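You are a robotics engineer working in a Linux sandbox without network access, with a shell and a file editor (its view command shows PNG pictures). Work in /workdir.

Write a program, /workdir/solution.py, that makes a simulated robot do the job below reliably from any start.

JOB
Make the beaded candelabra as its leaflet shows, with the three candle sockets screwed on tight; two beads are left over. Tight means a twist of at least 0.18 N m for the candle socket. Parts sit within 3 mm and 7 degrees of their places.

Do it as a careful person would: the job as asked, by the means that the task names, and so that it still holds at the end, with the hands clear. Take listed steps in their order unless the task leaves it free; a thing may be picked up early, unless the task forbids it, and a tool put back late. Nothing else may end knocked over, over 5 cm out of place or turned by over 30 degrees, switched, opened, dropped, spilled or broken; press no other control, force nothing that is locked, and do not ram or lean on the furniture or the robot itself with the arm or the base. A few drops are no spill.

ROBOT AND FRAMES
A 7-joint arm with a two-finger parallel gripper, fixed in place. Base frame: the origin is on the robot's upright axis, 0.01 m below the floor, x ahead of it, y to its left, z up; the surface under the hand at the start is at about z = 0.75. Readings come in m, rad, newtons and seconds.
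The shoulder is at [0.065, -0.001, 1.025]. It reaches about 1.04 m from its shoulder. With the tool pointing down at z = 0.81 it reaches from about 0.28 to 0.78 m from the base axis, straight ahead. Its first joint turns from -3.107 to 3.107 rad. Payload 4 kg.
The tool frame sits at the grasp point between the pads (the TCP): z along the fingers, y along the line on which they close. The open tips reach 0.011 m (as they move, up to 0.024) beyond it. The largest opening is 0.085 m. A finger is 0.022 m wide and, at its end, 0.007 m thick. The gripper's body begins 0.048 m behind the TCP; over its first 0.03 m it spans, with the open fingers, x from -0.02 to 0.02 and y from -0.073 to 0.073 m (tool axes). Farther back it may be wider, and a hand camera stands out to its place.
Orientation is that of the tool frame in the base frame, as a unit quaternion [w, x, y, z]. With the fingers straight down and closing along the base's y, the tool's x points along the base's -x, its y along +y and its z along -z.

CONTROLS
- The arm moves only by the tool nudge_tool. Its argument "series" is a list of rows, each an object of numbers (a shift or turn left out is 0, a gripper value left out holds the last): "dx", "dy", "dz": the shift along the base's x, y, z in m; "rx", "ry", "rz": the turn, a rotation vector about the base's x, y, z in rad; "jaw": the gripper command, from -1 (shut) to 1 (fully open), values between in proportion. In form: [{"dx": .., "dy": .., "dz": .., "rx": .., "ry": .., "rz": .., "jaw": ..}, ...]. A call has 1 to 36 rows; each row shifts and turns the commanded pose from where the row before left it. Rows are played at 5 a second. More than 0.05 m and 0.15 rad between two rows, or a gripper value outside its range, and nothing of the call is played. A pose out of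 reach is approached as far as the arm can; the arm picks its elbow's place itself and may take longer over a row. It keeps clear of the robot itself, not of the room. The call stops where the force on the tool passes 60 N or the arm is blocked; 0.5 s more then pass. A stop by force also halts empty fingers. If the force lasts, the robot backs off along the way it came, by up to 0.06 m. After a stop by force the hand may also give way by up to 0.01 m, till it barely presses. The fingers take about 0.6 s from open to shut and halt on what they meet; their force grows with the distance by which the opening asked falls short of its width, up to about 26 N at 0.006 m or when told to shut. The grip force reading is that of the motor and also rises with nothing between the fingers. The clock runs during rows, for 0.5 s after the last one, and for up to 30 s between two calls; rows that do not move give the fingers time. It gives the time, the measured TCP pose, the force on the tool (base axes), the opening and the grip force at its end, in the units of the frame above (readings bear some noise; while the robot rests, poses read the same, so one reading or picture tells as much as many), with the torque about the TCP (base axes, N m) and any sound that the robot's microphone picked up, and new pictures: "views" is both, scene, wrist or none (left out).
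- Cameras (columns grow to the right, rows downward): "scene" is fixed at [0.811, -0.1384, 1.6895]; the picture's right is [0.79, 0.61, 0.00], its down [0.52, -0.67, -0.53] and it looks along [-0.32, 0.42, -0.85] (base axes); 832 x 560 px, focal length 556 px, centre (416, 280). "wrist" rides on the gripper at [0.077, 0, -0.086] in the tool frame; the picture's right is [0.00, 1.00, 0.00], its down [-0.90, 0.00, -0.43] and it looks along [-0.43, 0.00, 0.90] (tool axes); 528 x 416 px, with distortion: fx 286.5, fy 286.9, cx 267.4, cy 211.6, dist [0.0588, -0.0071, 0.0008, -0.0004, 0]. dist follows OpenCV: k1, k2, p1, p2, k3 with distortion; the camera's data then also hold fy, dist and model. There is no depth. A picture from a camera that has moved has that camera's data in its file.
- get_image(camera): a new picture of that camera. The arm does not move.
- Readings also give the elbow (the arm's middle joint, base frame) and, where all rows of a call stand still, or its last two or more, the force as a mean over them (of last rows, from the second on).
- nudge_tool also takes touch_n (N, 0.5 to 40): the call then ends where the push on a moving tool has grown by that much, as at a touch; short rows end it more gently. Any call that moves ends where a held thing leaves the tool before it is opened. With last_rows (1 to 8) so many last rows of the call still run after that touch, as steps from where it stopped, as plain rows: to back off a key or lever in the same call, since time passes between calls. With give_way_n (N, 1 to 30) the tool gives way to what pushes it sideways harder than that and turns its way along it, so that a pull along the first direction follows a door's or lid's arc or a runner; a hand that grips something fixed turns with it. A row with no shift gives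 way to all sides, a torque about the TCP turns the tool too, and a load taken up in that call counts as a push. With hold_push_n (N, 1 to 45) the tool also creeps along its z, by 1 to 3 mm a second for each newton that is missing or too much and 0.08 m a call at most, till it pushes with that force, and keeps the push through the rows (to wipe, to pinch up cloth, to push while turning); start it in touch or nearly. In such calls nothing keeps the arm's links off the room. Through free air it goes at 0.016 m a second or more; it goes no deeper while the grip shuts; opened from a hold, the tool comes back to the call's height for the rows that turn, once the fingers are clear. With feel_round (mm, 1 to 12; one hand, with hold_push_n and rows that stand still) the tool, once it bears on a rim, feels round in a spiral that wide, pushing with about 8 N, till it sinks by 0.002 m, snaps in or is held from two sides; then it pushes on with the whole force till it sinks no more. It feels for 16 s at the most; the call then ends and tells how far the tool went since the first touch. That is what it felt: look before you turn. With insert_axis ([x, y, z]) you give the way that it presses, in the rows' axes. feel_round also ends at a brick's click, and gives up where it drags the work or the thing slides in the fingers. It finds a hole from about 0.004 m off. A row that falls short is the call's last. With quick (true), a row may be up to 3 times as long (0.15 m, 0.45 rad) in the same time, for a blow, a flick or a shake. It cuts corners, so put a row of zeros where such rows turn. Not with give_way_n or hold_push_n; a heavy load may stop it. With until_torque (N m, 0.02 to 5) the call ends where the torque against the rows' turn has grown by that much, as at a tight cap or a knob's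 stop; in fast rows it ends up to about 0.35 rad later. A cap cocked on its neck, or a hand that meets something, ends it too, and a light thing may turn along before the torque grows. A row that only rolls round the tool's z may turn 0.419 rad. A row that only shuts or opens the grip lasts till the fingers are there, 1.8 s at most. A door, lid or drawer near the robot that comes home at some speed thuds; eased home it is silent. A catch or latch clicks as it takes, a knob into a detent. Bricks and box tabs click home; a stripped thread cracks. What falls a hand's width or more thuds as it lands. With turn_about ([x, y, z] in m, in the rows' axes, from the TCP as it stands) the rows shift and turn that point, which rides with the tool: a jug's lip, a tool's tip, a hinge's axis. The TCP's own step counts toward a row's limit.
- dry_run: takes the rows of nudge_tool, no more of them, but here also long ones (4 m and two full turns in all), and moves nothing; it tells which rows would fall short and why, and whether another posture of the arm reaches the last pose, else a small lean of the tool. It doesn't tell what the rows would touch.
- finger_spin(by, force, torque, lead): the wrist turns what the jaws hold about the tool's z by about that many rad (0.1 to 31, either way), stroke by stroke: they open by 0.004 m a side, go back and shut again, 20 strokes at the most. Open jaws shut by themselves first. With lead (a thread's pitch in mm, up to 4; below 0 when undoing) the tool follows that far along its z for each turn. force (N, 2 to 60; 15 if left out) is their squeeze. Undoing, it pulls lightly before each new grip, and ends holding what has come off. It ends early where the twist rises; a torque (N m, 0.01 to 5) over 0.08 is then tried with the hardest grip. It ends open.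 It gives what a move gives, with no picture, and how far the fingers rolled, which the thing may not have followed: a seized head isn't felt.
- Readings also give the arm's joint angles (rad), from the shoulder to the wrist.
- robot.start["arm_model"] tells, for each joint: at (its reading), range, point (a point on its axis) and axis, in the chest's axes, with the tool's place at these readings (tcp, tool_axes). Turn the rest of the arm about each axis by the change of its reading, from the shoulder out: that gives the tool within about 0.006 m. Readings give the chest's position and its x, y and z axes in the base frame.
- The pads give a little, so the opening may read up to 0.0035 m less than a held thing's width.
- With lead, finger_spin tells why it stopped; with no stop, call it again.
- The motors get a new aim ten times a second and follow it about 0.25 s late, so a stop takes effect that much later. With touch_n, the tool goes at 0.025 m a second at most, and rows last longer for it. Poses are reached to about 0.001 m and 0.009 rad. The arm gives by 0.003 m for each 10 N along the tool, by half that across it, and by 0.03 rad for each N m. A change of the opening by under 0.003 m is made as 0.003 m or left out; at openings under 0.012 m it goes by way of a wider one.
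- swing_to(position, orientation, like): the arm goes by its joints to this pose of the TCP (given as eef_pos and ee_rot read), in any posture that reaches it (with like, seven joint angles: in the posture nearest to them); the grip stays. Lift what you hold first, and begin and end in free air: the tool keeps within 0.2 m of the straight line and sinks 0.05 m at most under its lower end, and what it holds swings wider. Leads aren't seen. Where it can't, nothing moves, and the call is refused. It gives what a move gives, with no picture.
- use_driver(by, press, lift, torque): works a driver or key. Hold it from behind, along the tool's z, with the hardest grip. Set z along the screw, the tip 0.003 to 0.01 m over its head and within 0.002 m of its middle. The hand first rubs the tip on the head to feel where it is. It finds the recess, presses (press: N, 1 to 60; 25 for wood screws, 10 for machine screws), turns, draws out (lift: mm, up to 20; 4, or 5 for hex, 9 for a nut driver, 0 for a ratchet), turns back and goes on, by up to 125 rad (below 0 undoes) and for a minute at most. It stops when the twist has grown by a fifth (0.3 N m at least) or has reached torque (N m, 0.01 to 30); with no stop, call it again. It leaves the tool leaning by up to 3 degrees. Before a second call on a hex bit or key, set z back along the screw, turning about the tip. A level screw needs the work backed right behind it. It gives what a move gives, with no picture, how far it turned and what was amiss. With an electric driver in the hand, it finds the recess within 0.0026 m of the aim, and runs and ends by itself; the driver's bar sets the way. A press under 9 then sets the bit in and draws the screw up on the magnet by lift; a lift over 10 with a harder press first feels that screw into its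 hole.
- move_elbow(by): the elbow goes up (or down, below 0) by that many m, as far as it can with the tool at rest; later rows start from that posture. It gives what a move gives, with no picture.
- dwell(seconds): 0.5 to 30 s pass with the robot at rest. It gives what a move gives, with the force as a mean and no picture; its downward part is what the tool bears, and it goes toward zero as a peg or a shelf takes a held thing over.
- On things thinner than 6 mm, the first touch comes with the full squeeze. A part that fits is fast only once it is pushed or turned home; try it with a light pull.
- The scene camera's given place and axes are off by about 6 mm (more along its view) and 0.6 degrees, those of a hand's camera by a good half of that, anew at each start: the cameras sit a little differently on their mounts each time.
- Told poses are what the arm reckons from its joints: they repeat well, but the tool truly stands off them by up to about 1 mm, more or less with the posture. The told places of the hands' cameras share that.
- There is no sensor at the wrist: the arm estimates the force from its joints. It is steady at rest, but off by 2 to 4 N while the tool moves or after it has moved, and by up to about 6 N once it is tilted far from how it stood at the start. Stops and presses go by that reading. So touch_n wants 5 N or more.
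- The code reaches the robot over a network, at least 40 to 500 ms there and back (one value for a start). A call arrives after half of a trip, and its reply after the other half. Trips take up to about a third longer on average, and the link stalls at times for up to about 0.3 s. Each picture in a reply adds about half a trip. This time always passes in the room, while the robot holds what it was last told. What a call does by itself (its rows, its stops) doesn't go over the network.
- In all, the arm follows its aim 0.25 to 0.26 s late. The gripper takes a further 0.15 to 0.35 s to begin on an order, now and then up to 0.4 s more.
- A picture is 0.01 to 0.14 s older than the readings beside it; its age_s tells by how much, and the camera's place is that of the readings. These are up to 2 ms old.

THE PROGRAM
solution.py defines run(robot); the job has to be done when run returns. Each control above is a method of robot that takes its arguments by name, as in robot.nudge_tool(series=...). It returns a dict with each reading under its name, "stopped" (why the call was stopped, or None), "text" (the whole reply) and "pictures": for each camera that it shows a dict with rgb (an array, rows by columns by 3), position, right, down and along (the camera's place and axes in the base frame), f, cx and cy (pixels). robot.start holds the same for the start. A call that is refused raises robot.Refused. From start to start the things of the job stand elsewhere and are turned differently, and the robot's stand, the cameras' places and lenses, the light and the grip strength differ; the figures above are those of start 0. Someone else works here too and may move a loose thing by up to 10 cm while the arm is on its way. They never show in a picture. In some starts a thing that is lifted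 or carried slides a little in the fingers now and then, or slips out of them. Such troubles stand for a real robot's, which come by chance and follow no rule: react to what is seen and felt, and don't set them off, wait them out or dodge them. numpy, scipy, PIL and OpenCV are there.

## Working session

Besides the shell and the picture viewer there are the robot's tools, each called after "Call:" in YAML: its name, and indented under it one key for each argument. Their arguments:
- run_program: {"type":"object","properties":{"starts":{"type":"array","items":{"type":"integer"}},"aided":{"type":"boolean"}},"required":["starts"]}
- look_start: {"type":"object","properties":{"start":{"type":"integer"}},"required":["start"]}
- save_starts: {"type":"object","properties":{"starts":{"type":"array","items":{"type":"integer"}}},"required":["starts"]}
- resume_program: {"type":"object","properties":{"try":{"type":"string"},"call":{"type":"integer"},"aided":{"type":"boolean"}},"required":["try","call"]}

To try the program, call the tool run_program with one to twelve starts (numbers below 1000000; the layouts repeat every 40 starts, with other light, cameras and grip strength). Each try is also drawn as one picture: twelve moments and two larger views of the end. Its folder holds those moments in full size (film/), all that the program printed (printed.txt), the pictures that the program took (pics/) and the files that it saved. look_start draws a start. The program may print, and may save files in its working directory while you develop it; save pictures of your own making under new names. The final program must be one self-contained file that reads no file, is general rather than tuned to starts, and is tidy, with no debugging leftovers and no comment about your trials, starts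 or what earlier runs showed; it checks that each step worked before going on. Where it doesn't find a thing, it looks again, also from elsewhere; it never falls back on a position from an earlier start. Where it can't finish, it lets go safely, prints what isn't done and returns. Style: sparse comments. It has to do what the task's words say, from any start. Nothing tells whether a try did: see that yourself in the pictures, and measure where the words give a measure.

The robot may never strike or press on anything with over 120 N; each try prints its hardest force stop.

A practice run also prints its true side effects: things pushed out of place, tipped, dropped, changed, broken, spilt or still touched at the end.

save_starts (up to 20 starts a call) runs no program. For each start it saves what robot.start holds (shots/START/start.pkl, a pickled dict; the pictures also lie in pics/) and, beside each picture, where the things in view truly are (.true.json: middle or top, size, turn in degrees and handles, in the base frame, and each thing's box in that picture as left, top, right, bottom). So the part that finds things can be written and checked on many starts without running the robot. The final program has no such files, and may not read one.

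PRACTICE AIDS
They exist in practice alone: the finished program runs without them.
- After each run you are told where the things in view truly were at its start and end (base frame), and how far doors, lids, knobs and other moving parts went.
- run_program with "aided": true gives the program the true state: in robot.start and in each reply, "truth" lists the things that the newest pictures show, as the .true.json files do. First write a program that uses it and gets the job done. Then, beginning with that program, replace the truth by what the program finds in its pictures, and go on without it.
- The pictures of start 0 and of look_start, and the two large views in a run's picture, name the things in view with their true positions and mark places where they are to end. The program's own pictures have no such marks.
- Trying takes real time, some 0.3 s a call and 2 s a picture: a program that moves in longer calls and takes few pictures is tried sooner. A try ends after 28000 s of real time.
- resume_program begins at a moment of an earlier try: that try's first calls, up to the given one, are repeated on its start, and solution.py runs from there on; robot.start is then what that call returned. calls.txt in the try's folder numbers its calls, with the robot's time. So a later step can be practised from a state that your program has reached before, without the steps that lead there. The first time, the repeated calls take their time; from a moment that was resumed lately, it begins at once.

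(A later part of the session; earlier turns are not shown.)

View /workdir/v/a.jpg

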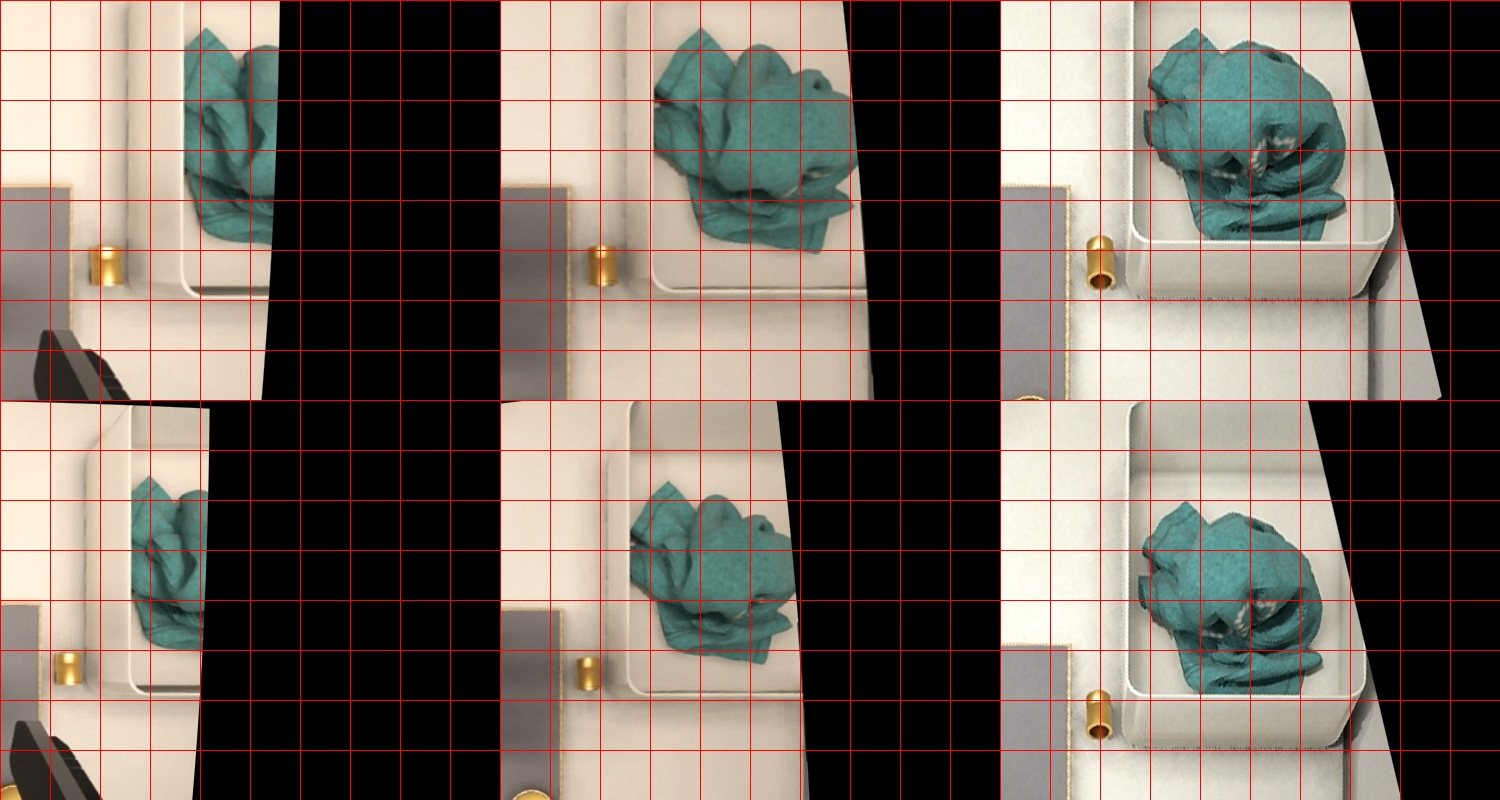

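View /workdir/v/b.jpg

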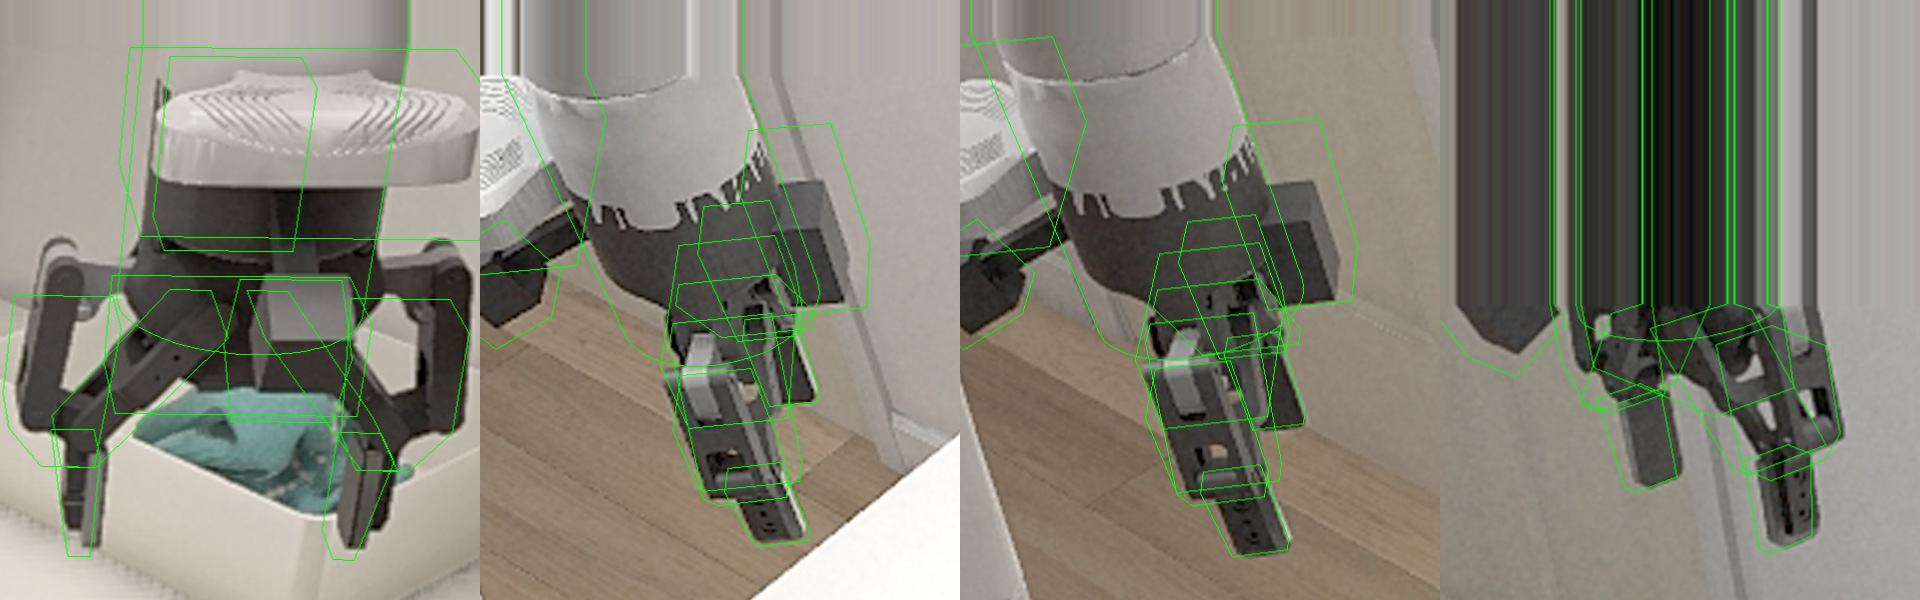

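```bash
cd /workdir && ls -la && cat src/p1_geom.py src/p2_model.py
```

```text
total 128
drwxr-xr-x  8 agent agent  4096 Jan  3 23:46 .
drwxr-xr-x 22 root  root   4096 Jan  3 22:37 ..
-rw-r--r--  1 agent agent  5560 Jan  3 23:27 cal1.pkl
-rw-r--r--  1 agent agent  5594 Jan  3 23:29 cal2.pkl
-rw-r--r--  1 agent agent  1434 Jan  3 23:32 dbg0.py
-rw-r--r--  1 agent agent  1236 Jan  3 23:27 dev.py
-rw-r--r--  1 agent agent   910 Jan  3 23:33 exp0.py
-rw-r--r--  1 agent agent  2542 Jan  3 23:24 lib0.py
-rw-r--r--  1 agent agent   586 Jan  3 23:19 mont.py
drwxr-xr-x  2 agent agent  4096 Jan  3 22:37 pics
drwxr-xr-x  8 agent agent  4096 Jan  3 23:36 runs
drwxr-xr-x 42 agent agent  4096 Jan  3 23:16 shots
-rw-r--r--  1 agent agent 23380 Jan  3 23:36 solution.py
drwxr-xr-x  2 agent agent  4096 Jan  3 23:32 src
drwxr-xr-x  3 agent agent  4096 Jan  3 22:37 start0
-rw-r--r--  1 agent agent   857 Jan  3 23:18 t1.py
-rw-r--r--  1 agent agent  1118 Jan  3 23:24 t2.py
-rw-r--r--  1 agent agent  1905 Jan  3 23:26 t3.py
-rw-r--r--  1 agent agent  1534 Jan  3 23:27 t4.py
-rw-r--r--  1 agent agent  4614 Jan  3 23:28 t5.py
-rw-r--r--  1 agent agent  1889 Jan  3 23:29 t6.py
-rw-r--r--  1 agent agent   994 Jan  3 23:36 t7.py
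-rw-r--r--  1 agent agent  1895 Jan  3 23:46 t8.py
drwxr-xr-x  2 agent agent  4096 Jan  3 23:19 v
"""Builds the beaded candelabra: threads beads and drip pans on the rods and screws the sockets on."""
import cv2
import numpy as np
from scipy import ndimage
from scipy.spatial.transform import Rotation

UP = np.array([0.0, 0.0, 1.0])
norm = np.linalg.norm


def rot(vector):
    return Rotation.from_rotvec(vector).as_matrix()


def rotvec(matrix):
    return Rotation.from_matrix(matrix).as_rotvec()


def unit(vector):
    return vector / max(norm(vector), 1e-12)


def wrap(angle):
    return (angle + np.pi) % (2 * np.pi) - np.pi


def heading(yaw):
    return np.array([np.cos(yaw), np.sin(yaw), 0.0])


def yaw_of(vector):
    return np.arctan2(vector[1], vector[0])


def arc(a, b):
    """Rotation vector of the shortest turn from direction a to direction b."""
    cross = np.cross(a, b)
    about = cross if norm(cross) > 1e-9 else np.cross(a, [0.6, 0.8, 0.1])
    return unit(about) * np.arctan2(norm(cross), a @ b)


# ---------------------------------------------------------------- the kit

def lathe(profile, centre=(0, 0), count=48):
    """Points of a round body from its (radius, height) profile in mm."""
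    angles = np.linspace(0, 2 * np.pi, count, endpoint=False)
    return np.array([[centre[0] + r * np.cos(a), centre[1] + r * np.sin(a), z]
                     for r, z in profile for a in angles]) / 1000


def box(x, y, z):
    return np.array([[a, b, c] for a in x for b in y for c in z])


class Shape:
    """Convex pieces for the silhouette, and circles (radius, height, facing) round its dark holes."""

    def __init__(self, name, pieces, holes=()):
        self.name, self.pieces, self.holes = name, pieces, holes
        self.points = np.vstack(pieces)
        self.radius = norm(self.points[:, :2], axis=1).max()
        self.height = np.ptp(self.points[:, 2])


def bead_shape(name, radius, height, end_radius):
    last = np.arccos(end_radius / radius)
    profile = [(radius * np.cos(a), height / 2 * np.sin(a) / np.sin(last)) for a in np.linspace(-last, last, 21)]
    return Shape(name, [lathe(profile)], [(4.5, height / 2, 1), (4.5, -height / 2, -1)])


BALL = bead_shape("ball", 17.9, 31, 9)
BARREL = bead_shape("barrel", 13.95, 38, 10)
SAUCER = bead_shape("saucer", 21.9, 17, 11.8)
PAN = Shape("drip pan", [lathe([(10, -6), (25.8, -3.9), (27.25, 6)])], [(4.45, -1.2, 1), (4.45, -6, -1)])
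SOCKET = Shape("socket", [lathe([(12.4, -18.5), (13.4, -17.5), (13.4, 16.5)]), lathe([(14.3, 16.5), (14.3, 18.5)])],
               [(4, -18.5, -1)])
ROD_PITCH, ROD_TOPS, PLATE = 0.085, (0.125, 0.174, 0.125), 0.02
BASE = Shape("base", [np.vstack([lathe([(41.7, 0), (41.7, PLATE * 1000)], (x, 0)) for x in (-85, 85)])]
             + [lathe([(3.85, PLATE * 1000), (3.85, top * 1000 - 1.5), (2.7, top * 1000)], (85 * (i - 1), 0))
                for i, top in enumerate(ROD_TOPS)])
MAT_HALF, MAT_THICKNESS = np.array([0.366, 0.161]), 0.01
MAT = Shape("mat", [box((-1, 1), (-1, 1), (0,)) * np.r_[MAT_HALF, 0]])


class Body:
    def __init__(self, shape, colour, pos, rotation=np.eye(3)):
        self.shape, self.colour = shape, colour
        self.pos, self.rot = np.array(pos, float), np.array(rotation, float)

    def __str__(self):
        return f"{self.colour} {self.shape.name}"

    @property
    def axis(self):
        return self.rot[:, 2]

    def copy(self):
        return Body(self.shape, self.colour, self.pos, self.rot)

    def world(self, points):
        return np.asarray(points) @ self.rot.T + self.pos

    def local(self, points):
        return (points - self.pos) @ self.rot


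def finger_reach(width):
    """How far the finger tips stand beyond the TCP at this opening."""
    return np.sqrt(0.0572 ** 2 - (width / 2 - 0.0049) ** 2) - 0.0325


def finger_pieces(width):
    tip, half = finger_reach(width), width / 2
    pad = np.vstack([box((-0.011, 0.011), (half, half + 0.0075), (tip,)),
                     box((-0.011, 0.011), (half, half + 0.015), (tip - 0.038,))])
    joint = box((-0.014, 0.014), (half + 0.002, half + 0.02), (tip - 0.036, tip - 0.05))
    outer = np.vstack([joint, box((-0.014, 0.014), (half + 0.02, half + 0.032), (tip - 0.05,)),
                       box((-0.014, 0.014), (0.04, 0.05 + 0.55 * half), (-0.075,))])
    inner = np.vstack([box((-0.02, 0.02), (half + 0.002, half + 0.014), (tip - 0.039,)),
                       box((-0.02, 0.02), (0.006, 0.02), (-0.075,))])
    return [piece * [1, side, 1] for side in (-1, 1) for piece in (pad, outer, inner)]
```

```bash
cd /workdir && cat src/p3_vision.py
```

```text
# ---------------------------------------------------------------- pictures

# hue range in degrees and saturation range, after balancing the picture on the grey mat
COLOURS = {"teal": (160, 195, 0.25, 1), "purple": (255, 295, 0.18, 1), "pink": (325, 360, 0.17, 1),
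           "orange": (15, 33, 0.5, 1), "gold": (33, 62, 0.34, 1), "cream": (34, 68, 0.085, 0.31)}


def sample(image, px):
    px = np.asarray(px, np.float32)
    if px.ndim == 2:
        return sample(image, px[None])[0] if len(px) else np.zeros((0,) + image.shape[2:])
    return cv2.remap(image, px[..., 0], px[..., 1], cv2.INTER_LINEAR)


def fill_hull(mask, px, value=1):
    corners = cv2.convexHull(np.round(np.clip(px, -4000, 4000) * 16).astype(np.int32))
    cv2.fillConvexPoly(mask, corners, value, shift=4)


class Mount:
    """What is learnt about a camera: its offset from the told pose and its white balance."""

    def __init__(self):
        self.offset = np.zeros(6)
        self.gain = np.ones(3, np.float32)


class View:
    def __init__(self, picture, mount, tool=None, width=None):
        self.rgb, self.mount, self.tool, self.width = picture["rgb"], mount, tool, width
        self.told_pos = np.array(picture["position"])
        self.told_rot = rot(rotvec(np.column_stack([picture[k] for k in ("right", "down", "along")])))
        self.focal = np.array([picture["f"], picture.get("fy", picture["f"])])
        self.centre = np.array([picture["cx"], picture["cy"]]) - 0.5
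        self.dist = np.array(picture.get("dist", np.zeros(5)))
        self.jitter = np.zeros(6)
        self.refresh()

    def place(self):
        offset = self.mount.offset + self.jitter
        self.pos, self.rot = self.told_pos + self.told_rot @ offset[:3], self.told_rot @ rot(offset[3:])

    def refresh(self):
        self.place()
        image = cv2.GaussianBlur(self.rgb.astype(np.float32) * self.mount.gain, (0, 0), 0.6)
        self.hsv = cv2.cvtColor(image, cv2.COLOR_RGB2HSV)
        self.image = image @ np.float32([[0.33, 1.2, 0.6], [0.33, -1.2, 0.6], [0.33, 0, -1.2]])
        self.masks = {}
        free = np.ones(self.rgb.shape[:2], np.uint8)
        if self.tool is not None:
            for piece in finger_pieces(self.width):
                fill_hull(free, self.project(self.tool.world(piece)), 0)
        self.free = cv2.erode(free, np.ones((7, 7), np.uint8), borderValue=0).astype(np.float32)

    def project(self, points):
        local = (points - self.pos) @ self.rot
        x, y = np.moveaxis(local[..., :2] / np.maximum(local[..., 2:], 1e-3), -1, 0)
        k1, k2, p1, p2, k3 = self.dist
        r2 = np.minimum(x * x + y * y, 2.0)
        scale = 1 + r2 * (k1 + r2 * (k2 + r2 * k3)) + np.clip(2 * p1 * y + 2 * p2 * x, -0.1, 0.1)
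        return np.stack([x * scale + p2 * r2, y * scale + p1 * r2], -1) * self.focal + self.centre

    def mask(self, colour):
        if colour not in self.masks:
            low, high, pale, rich = COLOURS[colour]
            hue, saturation, value = np.moveaxis(self.hsv, -1, 0)
            found = (hue >= low) & (hue <= high) & (saturation >= pale) & (saturation <= rich) & (value > 30)
            self.masks[colour] = found.astype(np.float32)
        return self.masks[colour]

    def cover(self, bodies):
        mask = np.zeros(self.free.shape, np.uint8)
        for body in bodies:
            for piece in body.shape.pieces:
                fill_hull(mask, self.project(body.world(piece)))
        return mask


def outline(body, view, count=60):
    """Points on the body's silhouette, with their outward normals in the picture."""
    hulls = []
    for piece in body.shape.pieces:
        points = body.world(piece)
        flat = (points - view.pos) @ view.rot
        flat = (flat[:, :2] / np.maximum(flat[:, 2:], 1e-3) * view.focal).astype(np.float32)
        order = cv2.convexHull(flat, returnPoints=False)[:, 0]
        order = np.r_[order, order[0]]
        hulls.append((points[order], flat[order]))
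    lengths = [np.r_[0, np.cumsum(norm(np.diff(flat, axis=0), axis=1))] for _, flat in hulls]
    spacing = np.clip(max(length[-1] for length in lengths) / count, 2, 5)
    spots, normals = [], []
    for (points, flat), length in zip(hulls, lengths):
        at = np.linspace(0, length[-1], int(np.clip(length[-1] / spacing, 8, 400)), endpoint=False)

        def along(values, shift=0.0):
            return np.column_stack([np.interp((at + shift) % length[-1], length, v) for v in values.T])

        keep, here = np.ones(len(at), bool), along(flat)
        for _, other in hulls:
            if other is not flat:
                keep &= [cv2.pointPolygonTest(other, tuple(p), False) < 0 for p in here]
        tangent = view.project(along(points, 0.7)) - view.project(along(points, -0.7))
        spots.append(along(points)[keep])
        normals.append((tangent[:, ::-1] * [1, -1] / (norm(tangent, axis=1)[:, None] + 1e-9))[keep])
    return np.vstack(spots), np.vstack(normals)


def hole_outline(body, view):
    for radius, height, facing in body.shape.holes:
        if facing * unit(view.pos - body.pos) @ body.axis > 0.45:
            points = body.world(lathe([(radius, height)], count=20))
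            px = view.project(points)
            tangent = np.roll(px, facing, 0) - np.roll(px, -facing, 0)
            return points, tangent[:, ::-1] * [1, -1] / (norm(tangent, axis=1)[:, None] + 1e-9)
    return np.zeros((0, 3)), np.zeros((0, 2))


def find_edges(view, px, normals, reach, colour):
    """Offset along each normal to the edge of a region of this colour (or of a dark one), and its weight."""
    steps = np.arange(-reach - 2.5, reach + 2.6, 0.5)
    line = px[:, None] + steps[:, None] * normals[:, None]
    side = (normals[:, ::-1] * [1, -1])[:, None]
    profile = sum(sample(view.image, line + k * side) for k in (-0.8, 0, 0.8)) / 3
    slope = np.gradient(profile, 0.5, axis=1)
    if colour in COLOURS:
        strength = norm(slope, axis=2)
        member = sample(view.mask(colour), line)
        gate = np.maximum(member[:, :-10], member[:, 2:-8]) * (1.03 - np.minimum(member[:, 10:], member[:, 8:-2]))
    else:
        strength = np.maximum(slope[..., 0], 0)
        gate = np.clip(2 - norm(profile[:, 1:-9, 1:], axis=2) / 15, 0, 1)
    before, middle, after = strength[:, 4:-6], strength[:, 5:-5], strength[:, 6:-4]
    merit = np.sqrt(middle) * gate * (middle >= before) * (middle > after) * np.exp(-0.5 * (steps[5:-5] / reach) ** 2)
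    best = np.arange(len(px)), merit.argmax(1)
    a, b, c = before[best], middle[best], after[best]
    offset = steps[5:-5][best[1]] + np.clip(0.25 * (a - c) / np.minimum(a - 2 * b + c, -1e-6), -0.5, 0.5)
    return offset, np.clip((b - 2) / 8, 0, 1) * np.minimum(gate[best], 1) * (merit[best] > 0)


def observe(body, view, reach, free, holes=True):
    """Edge measurements of a body: points, pixel gradients, offsets in pixels and weights."""
    parts = [outline(body, view) + (body.colour,)] + ([hole_outline(body, view) + ("dark",)] if holes else [])
    found = [(np.zeros((0, 3)), np.zeros((0, 3)), np.zeros(0), np.zeros(0))]
    for points, normals, colour in parts:
        px = view.project(points)
        seen = sample(free, px) > 0.99
        if seen.any():
            points, normals, px = points[seen], normals[seen], px[seen]
            gradient = ((view.project(points + 1e-4 * np.eye(3)[:, None]) - px) * normals).sum(2).T / 1e-4
            found.append((points, gradient) + find_edges(view, px, normals, reach, colour))
    return [np.concatenate(column) for column in zip(*found)]


def adjust(bodies, views, reaches, freedom, others=(), calibrate=False, holes=True):
    """Fits body poses to the edges in the views, and with calibrate the camera mount as well.

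    freedom holds the expected error of each pose: shift and turn in the base frame, as six deviations
    or as a covariance matrix."""
    size = 6 * len(bodies)
    freedom = np.asarray(freedom, float)
    stiffness = np.linalg.inv(np.diag(freedom ** 2) if freedom.ndim == 1 else freedom)
    camera = np.r_[np.repeat([4e-3, 8e-3] if calibrate else [1e-7, 1e-7], 3),
                   np.tile(np.repeat([2e-4, 4e-4] if len(views) > 1 else [1e-7, 1e-7], 3), len(views))]
    prior = np.diag(np.r_[np.zeros(size), camera ** -2.0])
    prior[:size, :size] = np.kron(np.eye(len(bodies)), stiffness)
    moved = np.zeros(len(prior))
    if calibrate:
        moved[size:size + 6] = views[0].mount.offset
    frees = [view.free * (1 - cv2.dilate(view.cover(others), np.ones((5, 5), np.uint8))) if others else view.free
             for view in views]
    for reach in reaches:
        blocks = []
        for j, view in enumerate(views):
            for i, body in enumerate(bodies):
                points, gradient, offset, weight = observe(body, view, reach, frees[j], holes)
                if len(points):
                    own = np.hstack([gradient, np.cross(points - body.pos, gradient)])
                    eye = -np.hstack([gradient @ view.rot, np.cross(points - view.pos, gradient) @ view.rot])
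                    index = np.r_[6 * i:6 * i + 6, size:size + 6, size + 6 * j + 6:size + 6 * j + 12]
                    blocks.append((index, np.hstack([own, eye, eye]), offset, weight))
        step = np.zeros(len(prior))
        for scale in (reach, reach / 2, reach / 4, reach / 4):
            matrix, vector = prior.copy(), -prior @ moved
            for index, jacobian, offset, weight in blocks:
                trust = weight / (1 + ((offset - jacobian @ step[index]) / scale) ** 2) ** 2 / 0.7 ** 2
                matrix[np.ix_(index, index)] += (jacobian.T * trust) @ jacobian
                vector[index] += (jacobian.T * trust) @ offset
            step = np.linalg.solve(matrix, vector)
        moved += step
        for body, change in zip(bodies, step.reshape(-1, 6)):
            body.pos, body.rot = body.pos + change[:3], rot(change[3:]) @ body.rot
        if calibrate:
            views[0].mount.offset = moved[size:size + 6].copy()
        for view, jitter in zip(views, moved[size + 6:].reshape(-1, 6)):
            view.jitter = jitter
            view.place()
```

```bash
cd /workdir && cat src/p4_arm.py dbg0.py exp0.py dev.py mont.py
```

```text
# ---------------------------------------------------------------- the arm

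FULL_OPEN = 0.085
STILL = {"dx": 0.0}


class Trouble(Exception):
    pass


def pose(pos, rotation):
    return Body(None, None, pos, rotation)


def downward(yaw, pitch=0.0):
    """Tool pointing down with its camera towards yaw; pitch swings the fingers to the camera's side."""
    return rot([0, 0, yaw]) @ np.diag([1.0, -1.0, -1.0]) @ rot([0, pitch, 0])


def shifted(tool, shift):
    return pose(tool.pos + shift, tool.rot)


class Arm:
    def __init__(self, robot):
        self.robot, self.mount = robot, Mount()
        model = robot.start["arm_model"]
        joints = np.array(model["point"])
        self.shoulder = np.r_[joints[0, :2], joints[1, 2]] + robot.start["chest position"]
        self.upper, self.fore = norm(joints[3] - joints[1]), norm(joints[5] - joints[3])
        self.hand = norm(model["tcp"] - joints[5])
        self.take(robot.start)
        self.aim = self.tool.copy()

    def take(self, reply):
        self.reply, self.width = reply, reply["grip_width"]
        self.tool = pose(reply["eef_pos"], Rotation.from_quat(np.roll(reply["ee_rot"], -1)).as_matrix())
        self.force = np.array(reply.get("mean force", reply["force"]))
        return reply["stopped"]

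    def bearing(self, tool):
        """The tool's lean, the wrist's direction from the shoulder, and the camera's yaw from that."""
        lean = arc(-UP, tool.axis)
        side = yaw_of(tool.pos - self.hand * tool.axis - self.shoulder)
        return lean, side, wrap(yaw_of(rot(-lean) @ tool.rot[:, 0]) - side)

    def posture(self, tool):
        """Elbow-up joint angles for a pose, or None where they aren't comfortably in range."""
        wrist = tool.pos - self.hand * tool.axis - self.shoulder
        span, a, b = norm(wrist), self.upper, self.fore
        if not 0.28 < span < a + b - 0.012 or norm(wrist[:2]) < 0.19:
            return None
        out = heading(yaw_of(wrist))
        shoulder = np.arccos(wrist[2] / span) - np.arccos((a * a + span * span - b * b) / (2 * a * span))
        elbow = np.arccos((span * span - a * a - b * b) / (2 * a * b))
        forearm = np.sin(shoulder + elbow) * out + np.cos(shoulder + elbow) * UP
        level, hinge = np.cross(UP, out), unit(np.cross(forearm, tool.axis))
        twist = -np.arctan2(np.cross(level, hinge) @ forearm, level @ hinge)
        bend = np.arccos(np.clip(forearm @ tool.axis, -1, 1))
        roll = np.arctan2(hinge @ tool.rot[:, 0], -hinge @ tool.rot[:, 1])
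        if not (0.2 < bend < 1.97 and abs(twist) < 2.0 and abs(roll) < 2.8 and abs(self.bearing(tool)[2]) < 2.85):
            return None
        return np.array([yaw_of(wrist), shoulder, 0.0, elbow, twist, bend, roll])

    def between(self, start, end, step):
        """Poses from start to end, turning the way that the last joint's range allows."""
        (lean0, side0, yaw0), (lean1, side1, yaw1) = self.bearing(start), self.bearing(end)
        turn = side1 + yaw1 - side0 - yaw0
        count = int(np.ceil(max(norm(end.pos - start.pos) / step, (norm(lean1 - lean0) + abs(turn)) / 0.14, 1e-9)))
        return [pose(start.pos + s * (end.pos - start.pos),
                     rot(lean0 + s * (lean1 - lean0)) @ downward(side0 + yaw0 + s * turn))
                for s in np.arange(1, count + 1) / count]

    def follow(self, path, opening=None, **options):
        """Plays a list of poses; gives the reason if the robot stopped on the way."""
        while path:
            chunk, path = [self.aim] + path[:35], path[35:]
            rows = [dict(zip(("dx", "dy", "dz", "rx", "ry", "rz"),
                             np.r_[b.pos - a.pos, rotvec(b.rot @ a.rot.T)].round(7).tolist()))
                    for a, b in zip(chunk, chunk[1:])]
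            if opening is not None:
                rows[0]["jaw"] = self.jaw_value(opening)
            now = {key: value for key, value in options.items() if key != "views" or not path}
            stopped = self.take(self.robot.nudge_tool(series=rows + [STILL] * ("views" in now), **now))
            self.aim = chunk[-1]
            if stopped and "on the row's line" in stopped:
                way = unit(chunk[-1].pos - chunk[0].pos)
                self.aim = shifted(self.aim, way * ((self.tool.pos - self.aim.pos) @ way))
            elif stopped or self.astray():
                self.aim = self.tool.copy()
                stopped = stopped or "fell short"
            if stopped:
                return stopped
        return None

    def astray(self):
        return norm(self.tool.pos - self.aim.pos) > 0.008 or norm(rotvec(self.tool.rot @ self.aim.rot.T)) > 0.06

    def move(self, *targets, step=0.04, **options):
        path = [self.aim]
        for target in targets:
            path += self.between(path[-1], target, step)
        return self.follow(path[1:], **options)

    def swing(self, target):
        quaternion = np.roll(Rotation.from_matrix(target.rot).as_quat(), 1)
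        stopped = self.take(self.robot.swing_to(position=target.pos.tolist(), orientation=quaternion.tolist(),
                                                like=self.posture(target).tolist()))
        self.aim = self.tool.copy()
        return stopped

    @staticmethod
    def jaw_value(opening):
        return float(np.clip(2 * opening / FULL_OPEN - 1, -1, 1))

    def grip(self, opening, **options):
        return self.take(self.robot.nudge_tool(series=[{"jaw": self.jaw_value(opening)}], **options))

    def view(self):
        pictures = self.reply.get("pictures") or self.robot.get_image(camera="wrist")["pictures"]
        return View(pictures["wrist"], self.mount, self.tool, self.width)


import time, pickle
np.set_printoptions(suppress=True, precision=4, linewidth=200)
class Spy:
    def __init__(s, robot):
        s.r = robot; s.start = robot.start; s.Refused = robot.Refused; s.log = [('start', {}, robot.start)]; s.n = 0; s.t0 = time.time()
    def __getattr__(s, name):
        def f(**k):
            t = time.time(); s.n += 1
            try: l = getattr(s.r, name)(**k)
            except s.Refused as e:
                s.log.append((name, k, str(e))); print(f'  #{s.n} {name} REFUSED {e}'); raise
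            s.log.append((name, k, l))
            skip = ('stopped', 'text', 't', 'eef_pos', 'ee_rot', 'force', 'ft_torque', 'grip_width', 'gripper_force', 'joint angles', 'elbow', 'chest position', 'chest axes', 'truth', 'pictures', "joints allow a turn about the tool's z of", 'mean force', 'taken')
            ex = {a: b for a, b in l.items() if a not in skip and not a.startswith('stopped')}
            o = {a: b for a, b in k.items() if a not in ('series', 'position', 'orientation', 'like')}
            print(f"  #{s.n} {name[:5]} {len(k.get('series', ()))} {o or ''} t={l.get('t')} p={l.get('eef_pos')} F={l.get('force')} w={l.get('grip_width')} {(l['stopped'] or '')[:s.cut]} {ex or ''} real={time.time() - t:.1f}")
            return l
        return f
    cut = 70
    def save(s):
        pickle.dump(s.log, open('log.pkl', 'wb')); print('real time', round(time.time() - s.t0)); print(' ' * 3000)
b=np.array([0.4229,0.3777,0.7567]); y=-0.748; u=heading(y); yv=y+np.pi/2; Z=b[2]
def setup(r):
    global robot,a
    robot=Spy(r); robot.cut=400; a=Arm(robot)
def go(p,R,**k): return a.move(pose(p,R),**k)
def fine(p,R,**k):
    go(p+0.012*UP,R)
    for h in (0.008,0.004,0):
        go(p+h*UP,R,**(k if h==0 else {})); print('       err',np.round((a.tool.pos-p-h*UP)*1000,2),np.round(rotvec(a.tool.rot@R.T)*1000,1))
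        a.aim=a.tool.copy()
def pick(c,up,R,op):
    c=np.array(c); p=c-R[:,2]*up
    go(np.r_[p[:2],Z+0.24],R,opening=op); go(p+0.04*UP,R,views='wrist'); go(p,R,step=0.012); a.grip(0); go(np.r_[p[:2],Z+0.24],R,views='wrist')
rod=b+0.085*u+0.125*UP; RI=downward(yv-0.8)
def thread(d,down,op):
    go(np.r_[rod[:2],Z+0.24],RI); a.swing(a.aim)
    fine(rod+(d+0.003)*UP,RI,views='wrist')
    go(rod+(d-down)*UP,RI,step=0.003,touch_n=8)
    a.grip(op); go(np.r_[rod[:2],Z+0.24],RI,views='wrist')
import glob,pickle,json,time,sys
for f in sorted(glob.glob('/workdir/src/p*.py')): exec(compile(open(f).read(),f,'exec'))
from mont import mont
np.set_printoptions(suppress=True,precision=4,linewidth=200)
def q2R(q): return Rotation.from_quat([q[1],q[2],q[3],q[0]]).as_matrix()
def mkview(l,mount): return View(l['pictures']['wrist'],mount,Body(None,None,l['eef_pos'],q2R(l['ee_rot'])),l['grip_width'])
def draw(view,bodies,sc=2,free=True):
    im=cv2.resize(view.rgb[...,::-1],None,fx=sc,fy=sc,interpolation=cv2.INTER_CUBIC)
    if free:
        c,_=cv2.findContours(cv2.resize(view.free,None,fx=sc,fy=sc).astype('u1'),cv2.RETR_LIST,cv2.CHAIN_APPROX_NONE); cv2.drawContours(im,c,-1,(255,0,0),1)
    for b in bodies:
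        for P in (outline(b,view)[0],hole_outline(b,view)[0]):
            for p in (view.project(P)+.5)*sc-.5:
                if abs(p).max()<1e4: cv2.circle(im,(int(p[0]*16),int(p[1]*16)),12,(0,255,0),-1,cv2.LINE_AA,4)
    return im
def crop(view,bodies,r=None,out=300):
    b=bodies[0]; c=view.project(b.pos); r=r or int(0.04/norm(b.pos-view.pos)*290)
    sc=max(1,int(round(out/2/r))); im=draw(view,bodies,sc)
    return cv2.resize(cv2.getRectSubPix(im,(2*r*sc,2*r*sc),tuple(np.clip(c,0,[527,415])*sc)),(out,out))
import cv2,sys,numpy as np
def mont(ims,cols,out,sc=1):
    ims=[cv2.resize(i,None,fx=sc,fy=sc,interpolation=cv2.INTER_CUBIC if sc>1 else cv2.INTER_AREA) for i in ims]
    h=max(i.shape[0] for i in ims);w=max(i.shape[1] for i in ims)
    rows=(len(ims)+cols-1)//cols
    M=np.zeros((rows*h,cols*w,3),np.uint8)
    for k,i in enumerate(ims): M[k//cols*h:k//cols*h+i.shape[0],k%cols*w:k%cols*w+i.shape[1]]=i
    cv2.imwrite(out,M,[1,93] if out.endswith('jpg') else [])
if __name__=='__main__':
    mont([cv2.imread(f) for f in sys.argv[3:]],int(sys.argv[1]),'v/a.jpg',float(sys.argv[2]))
```

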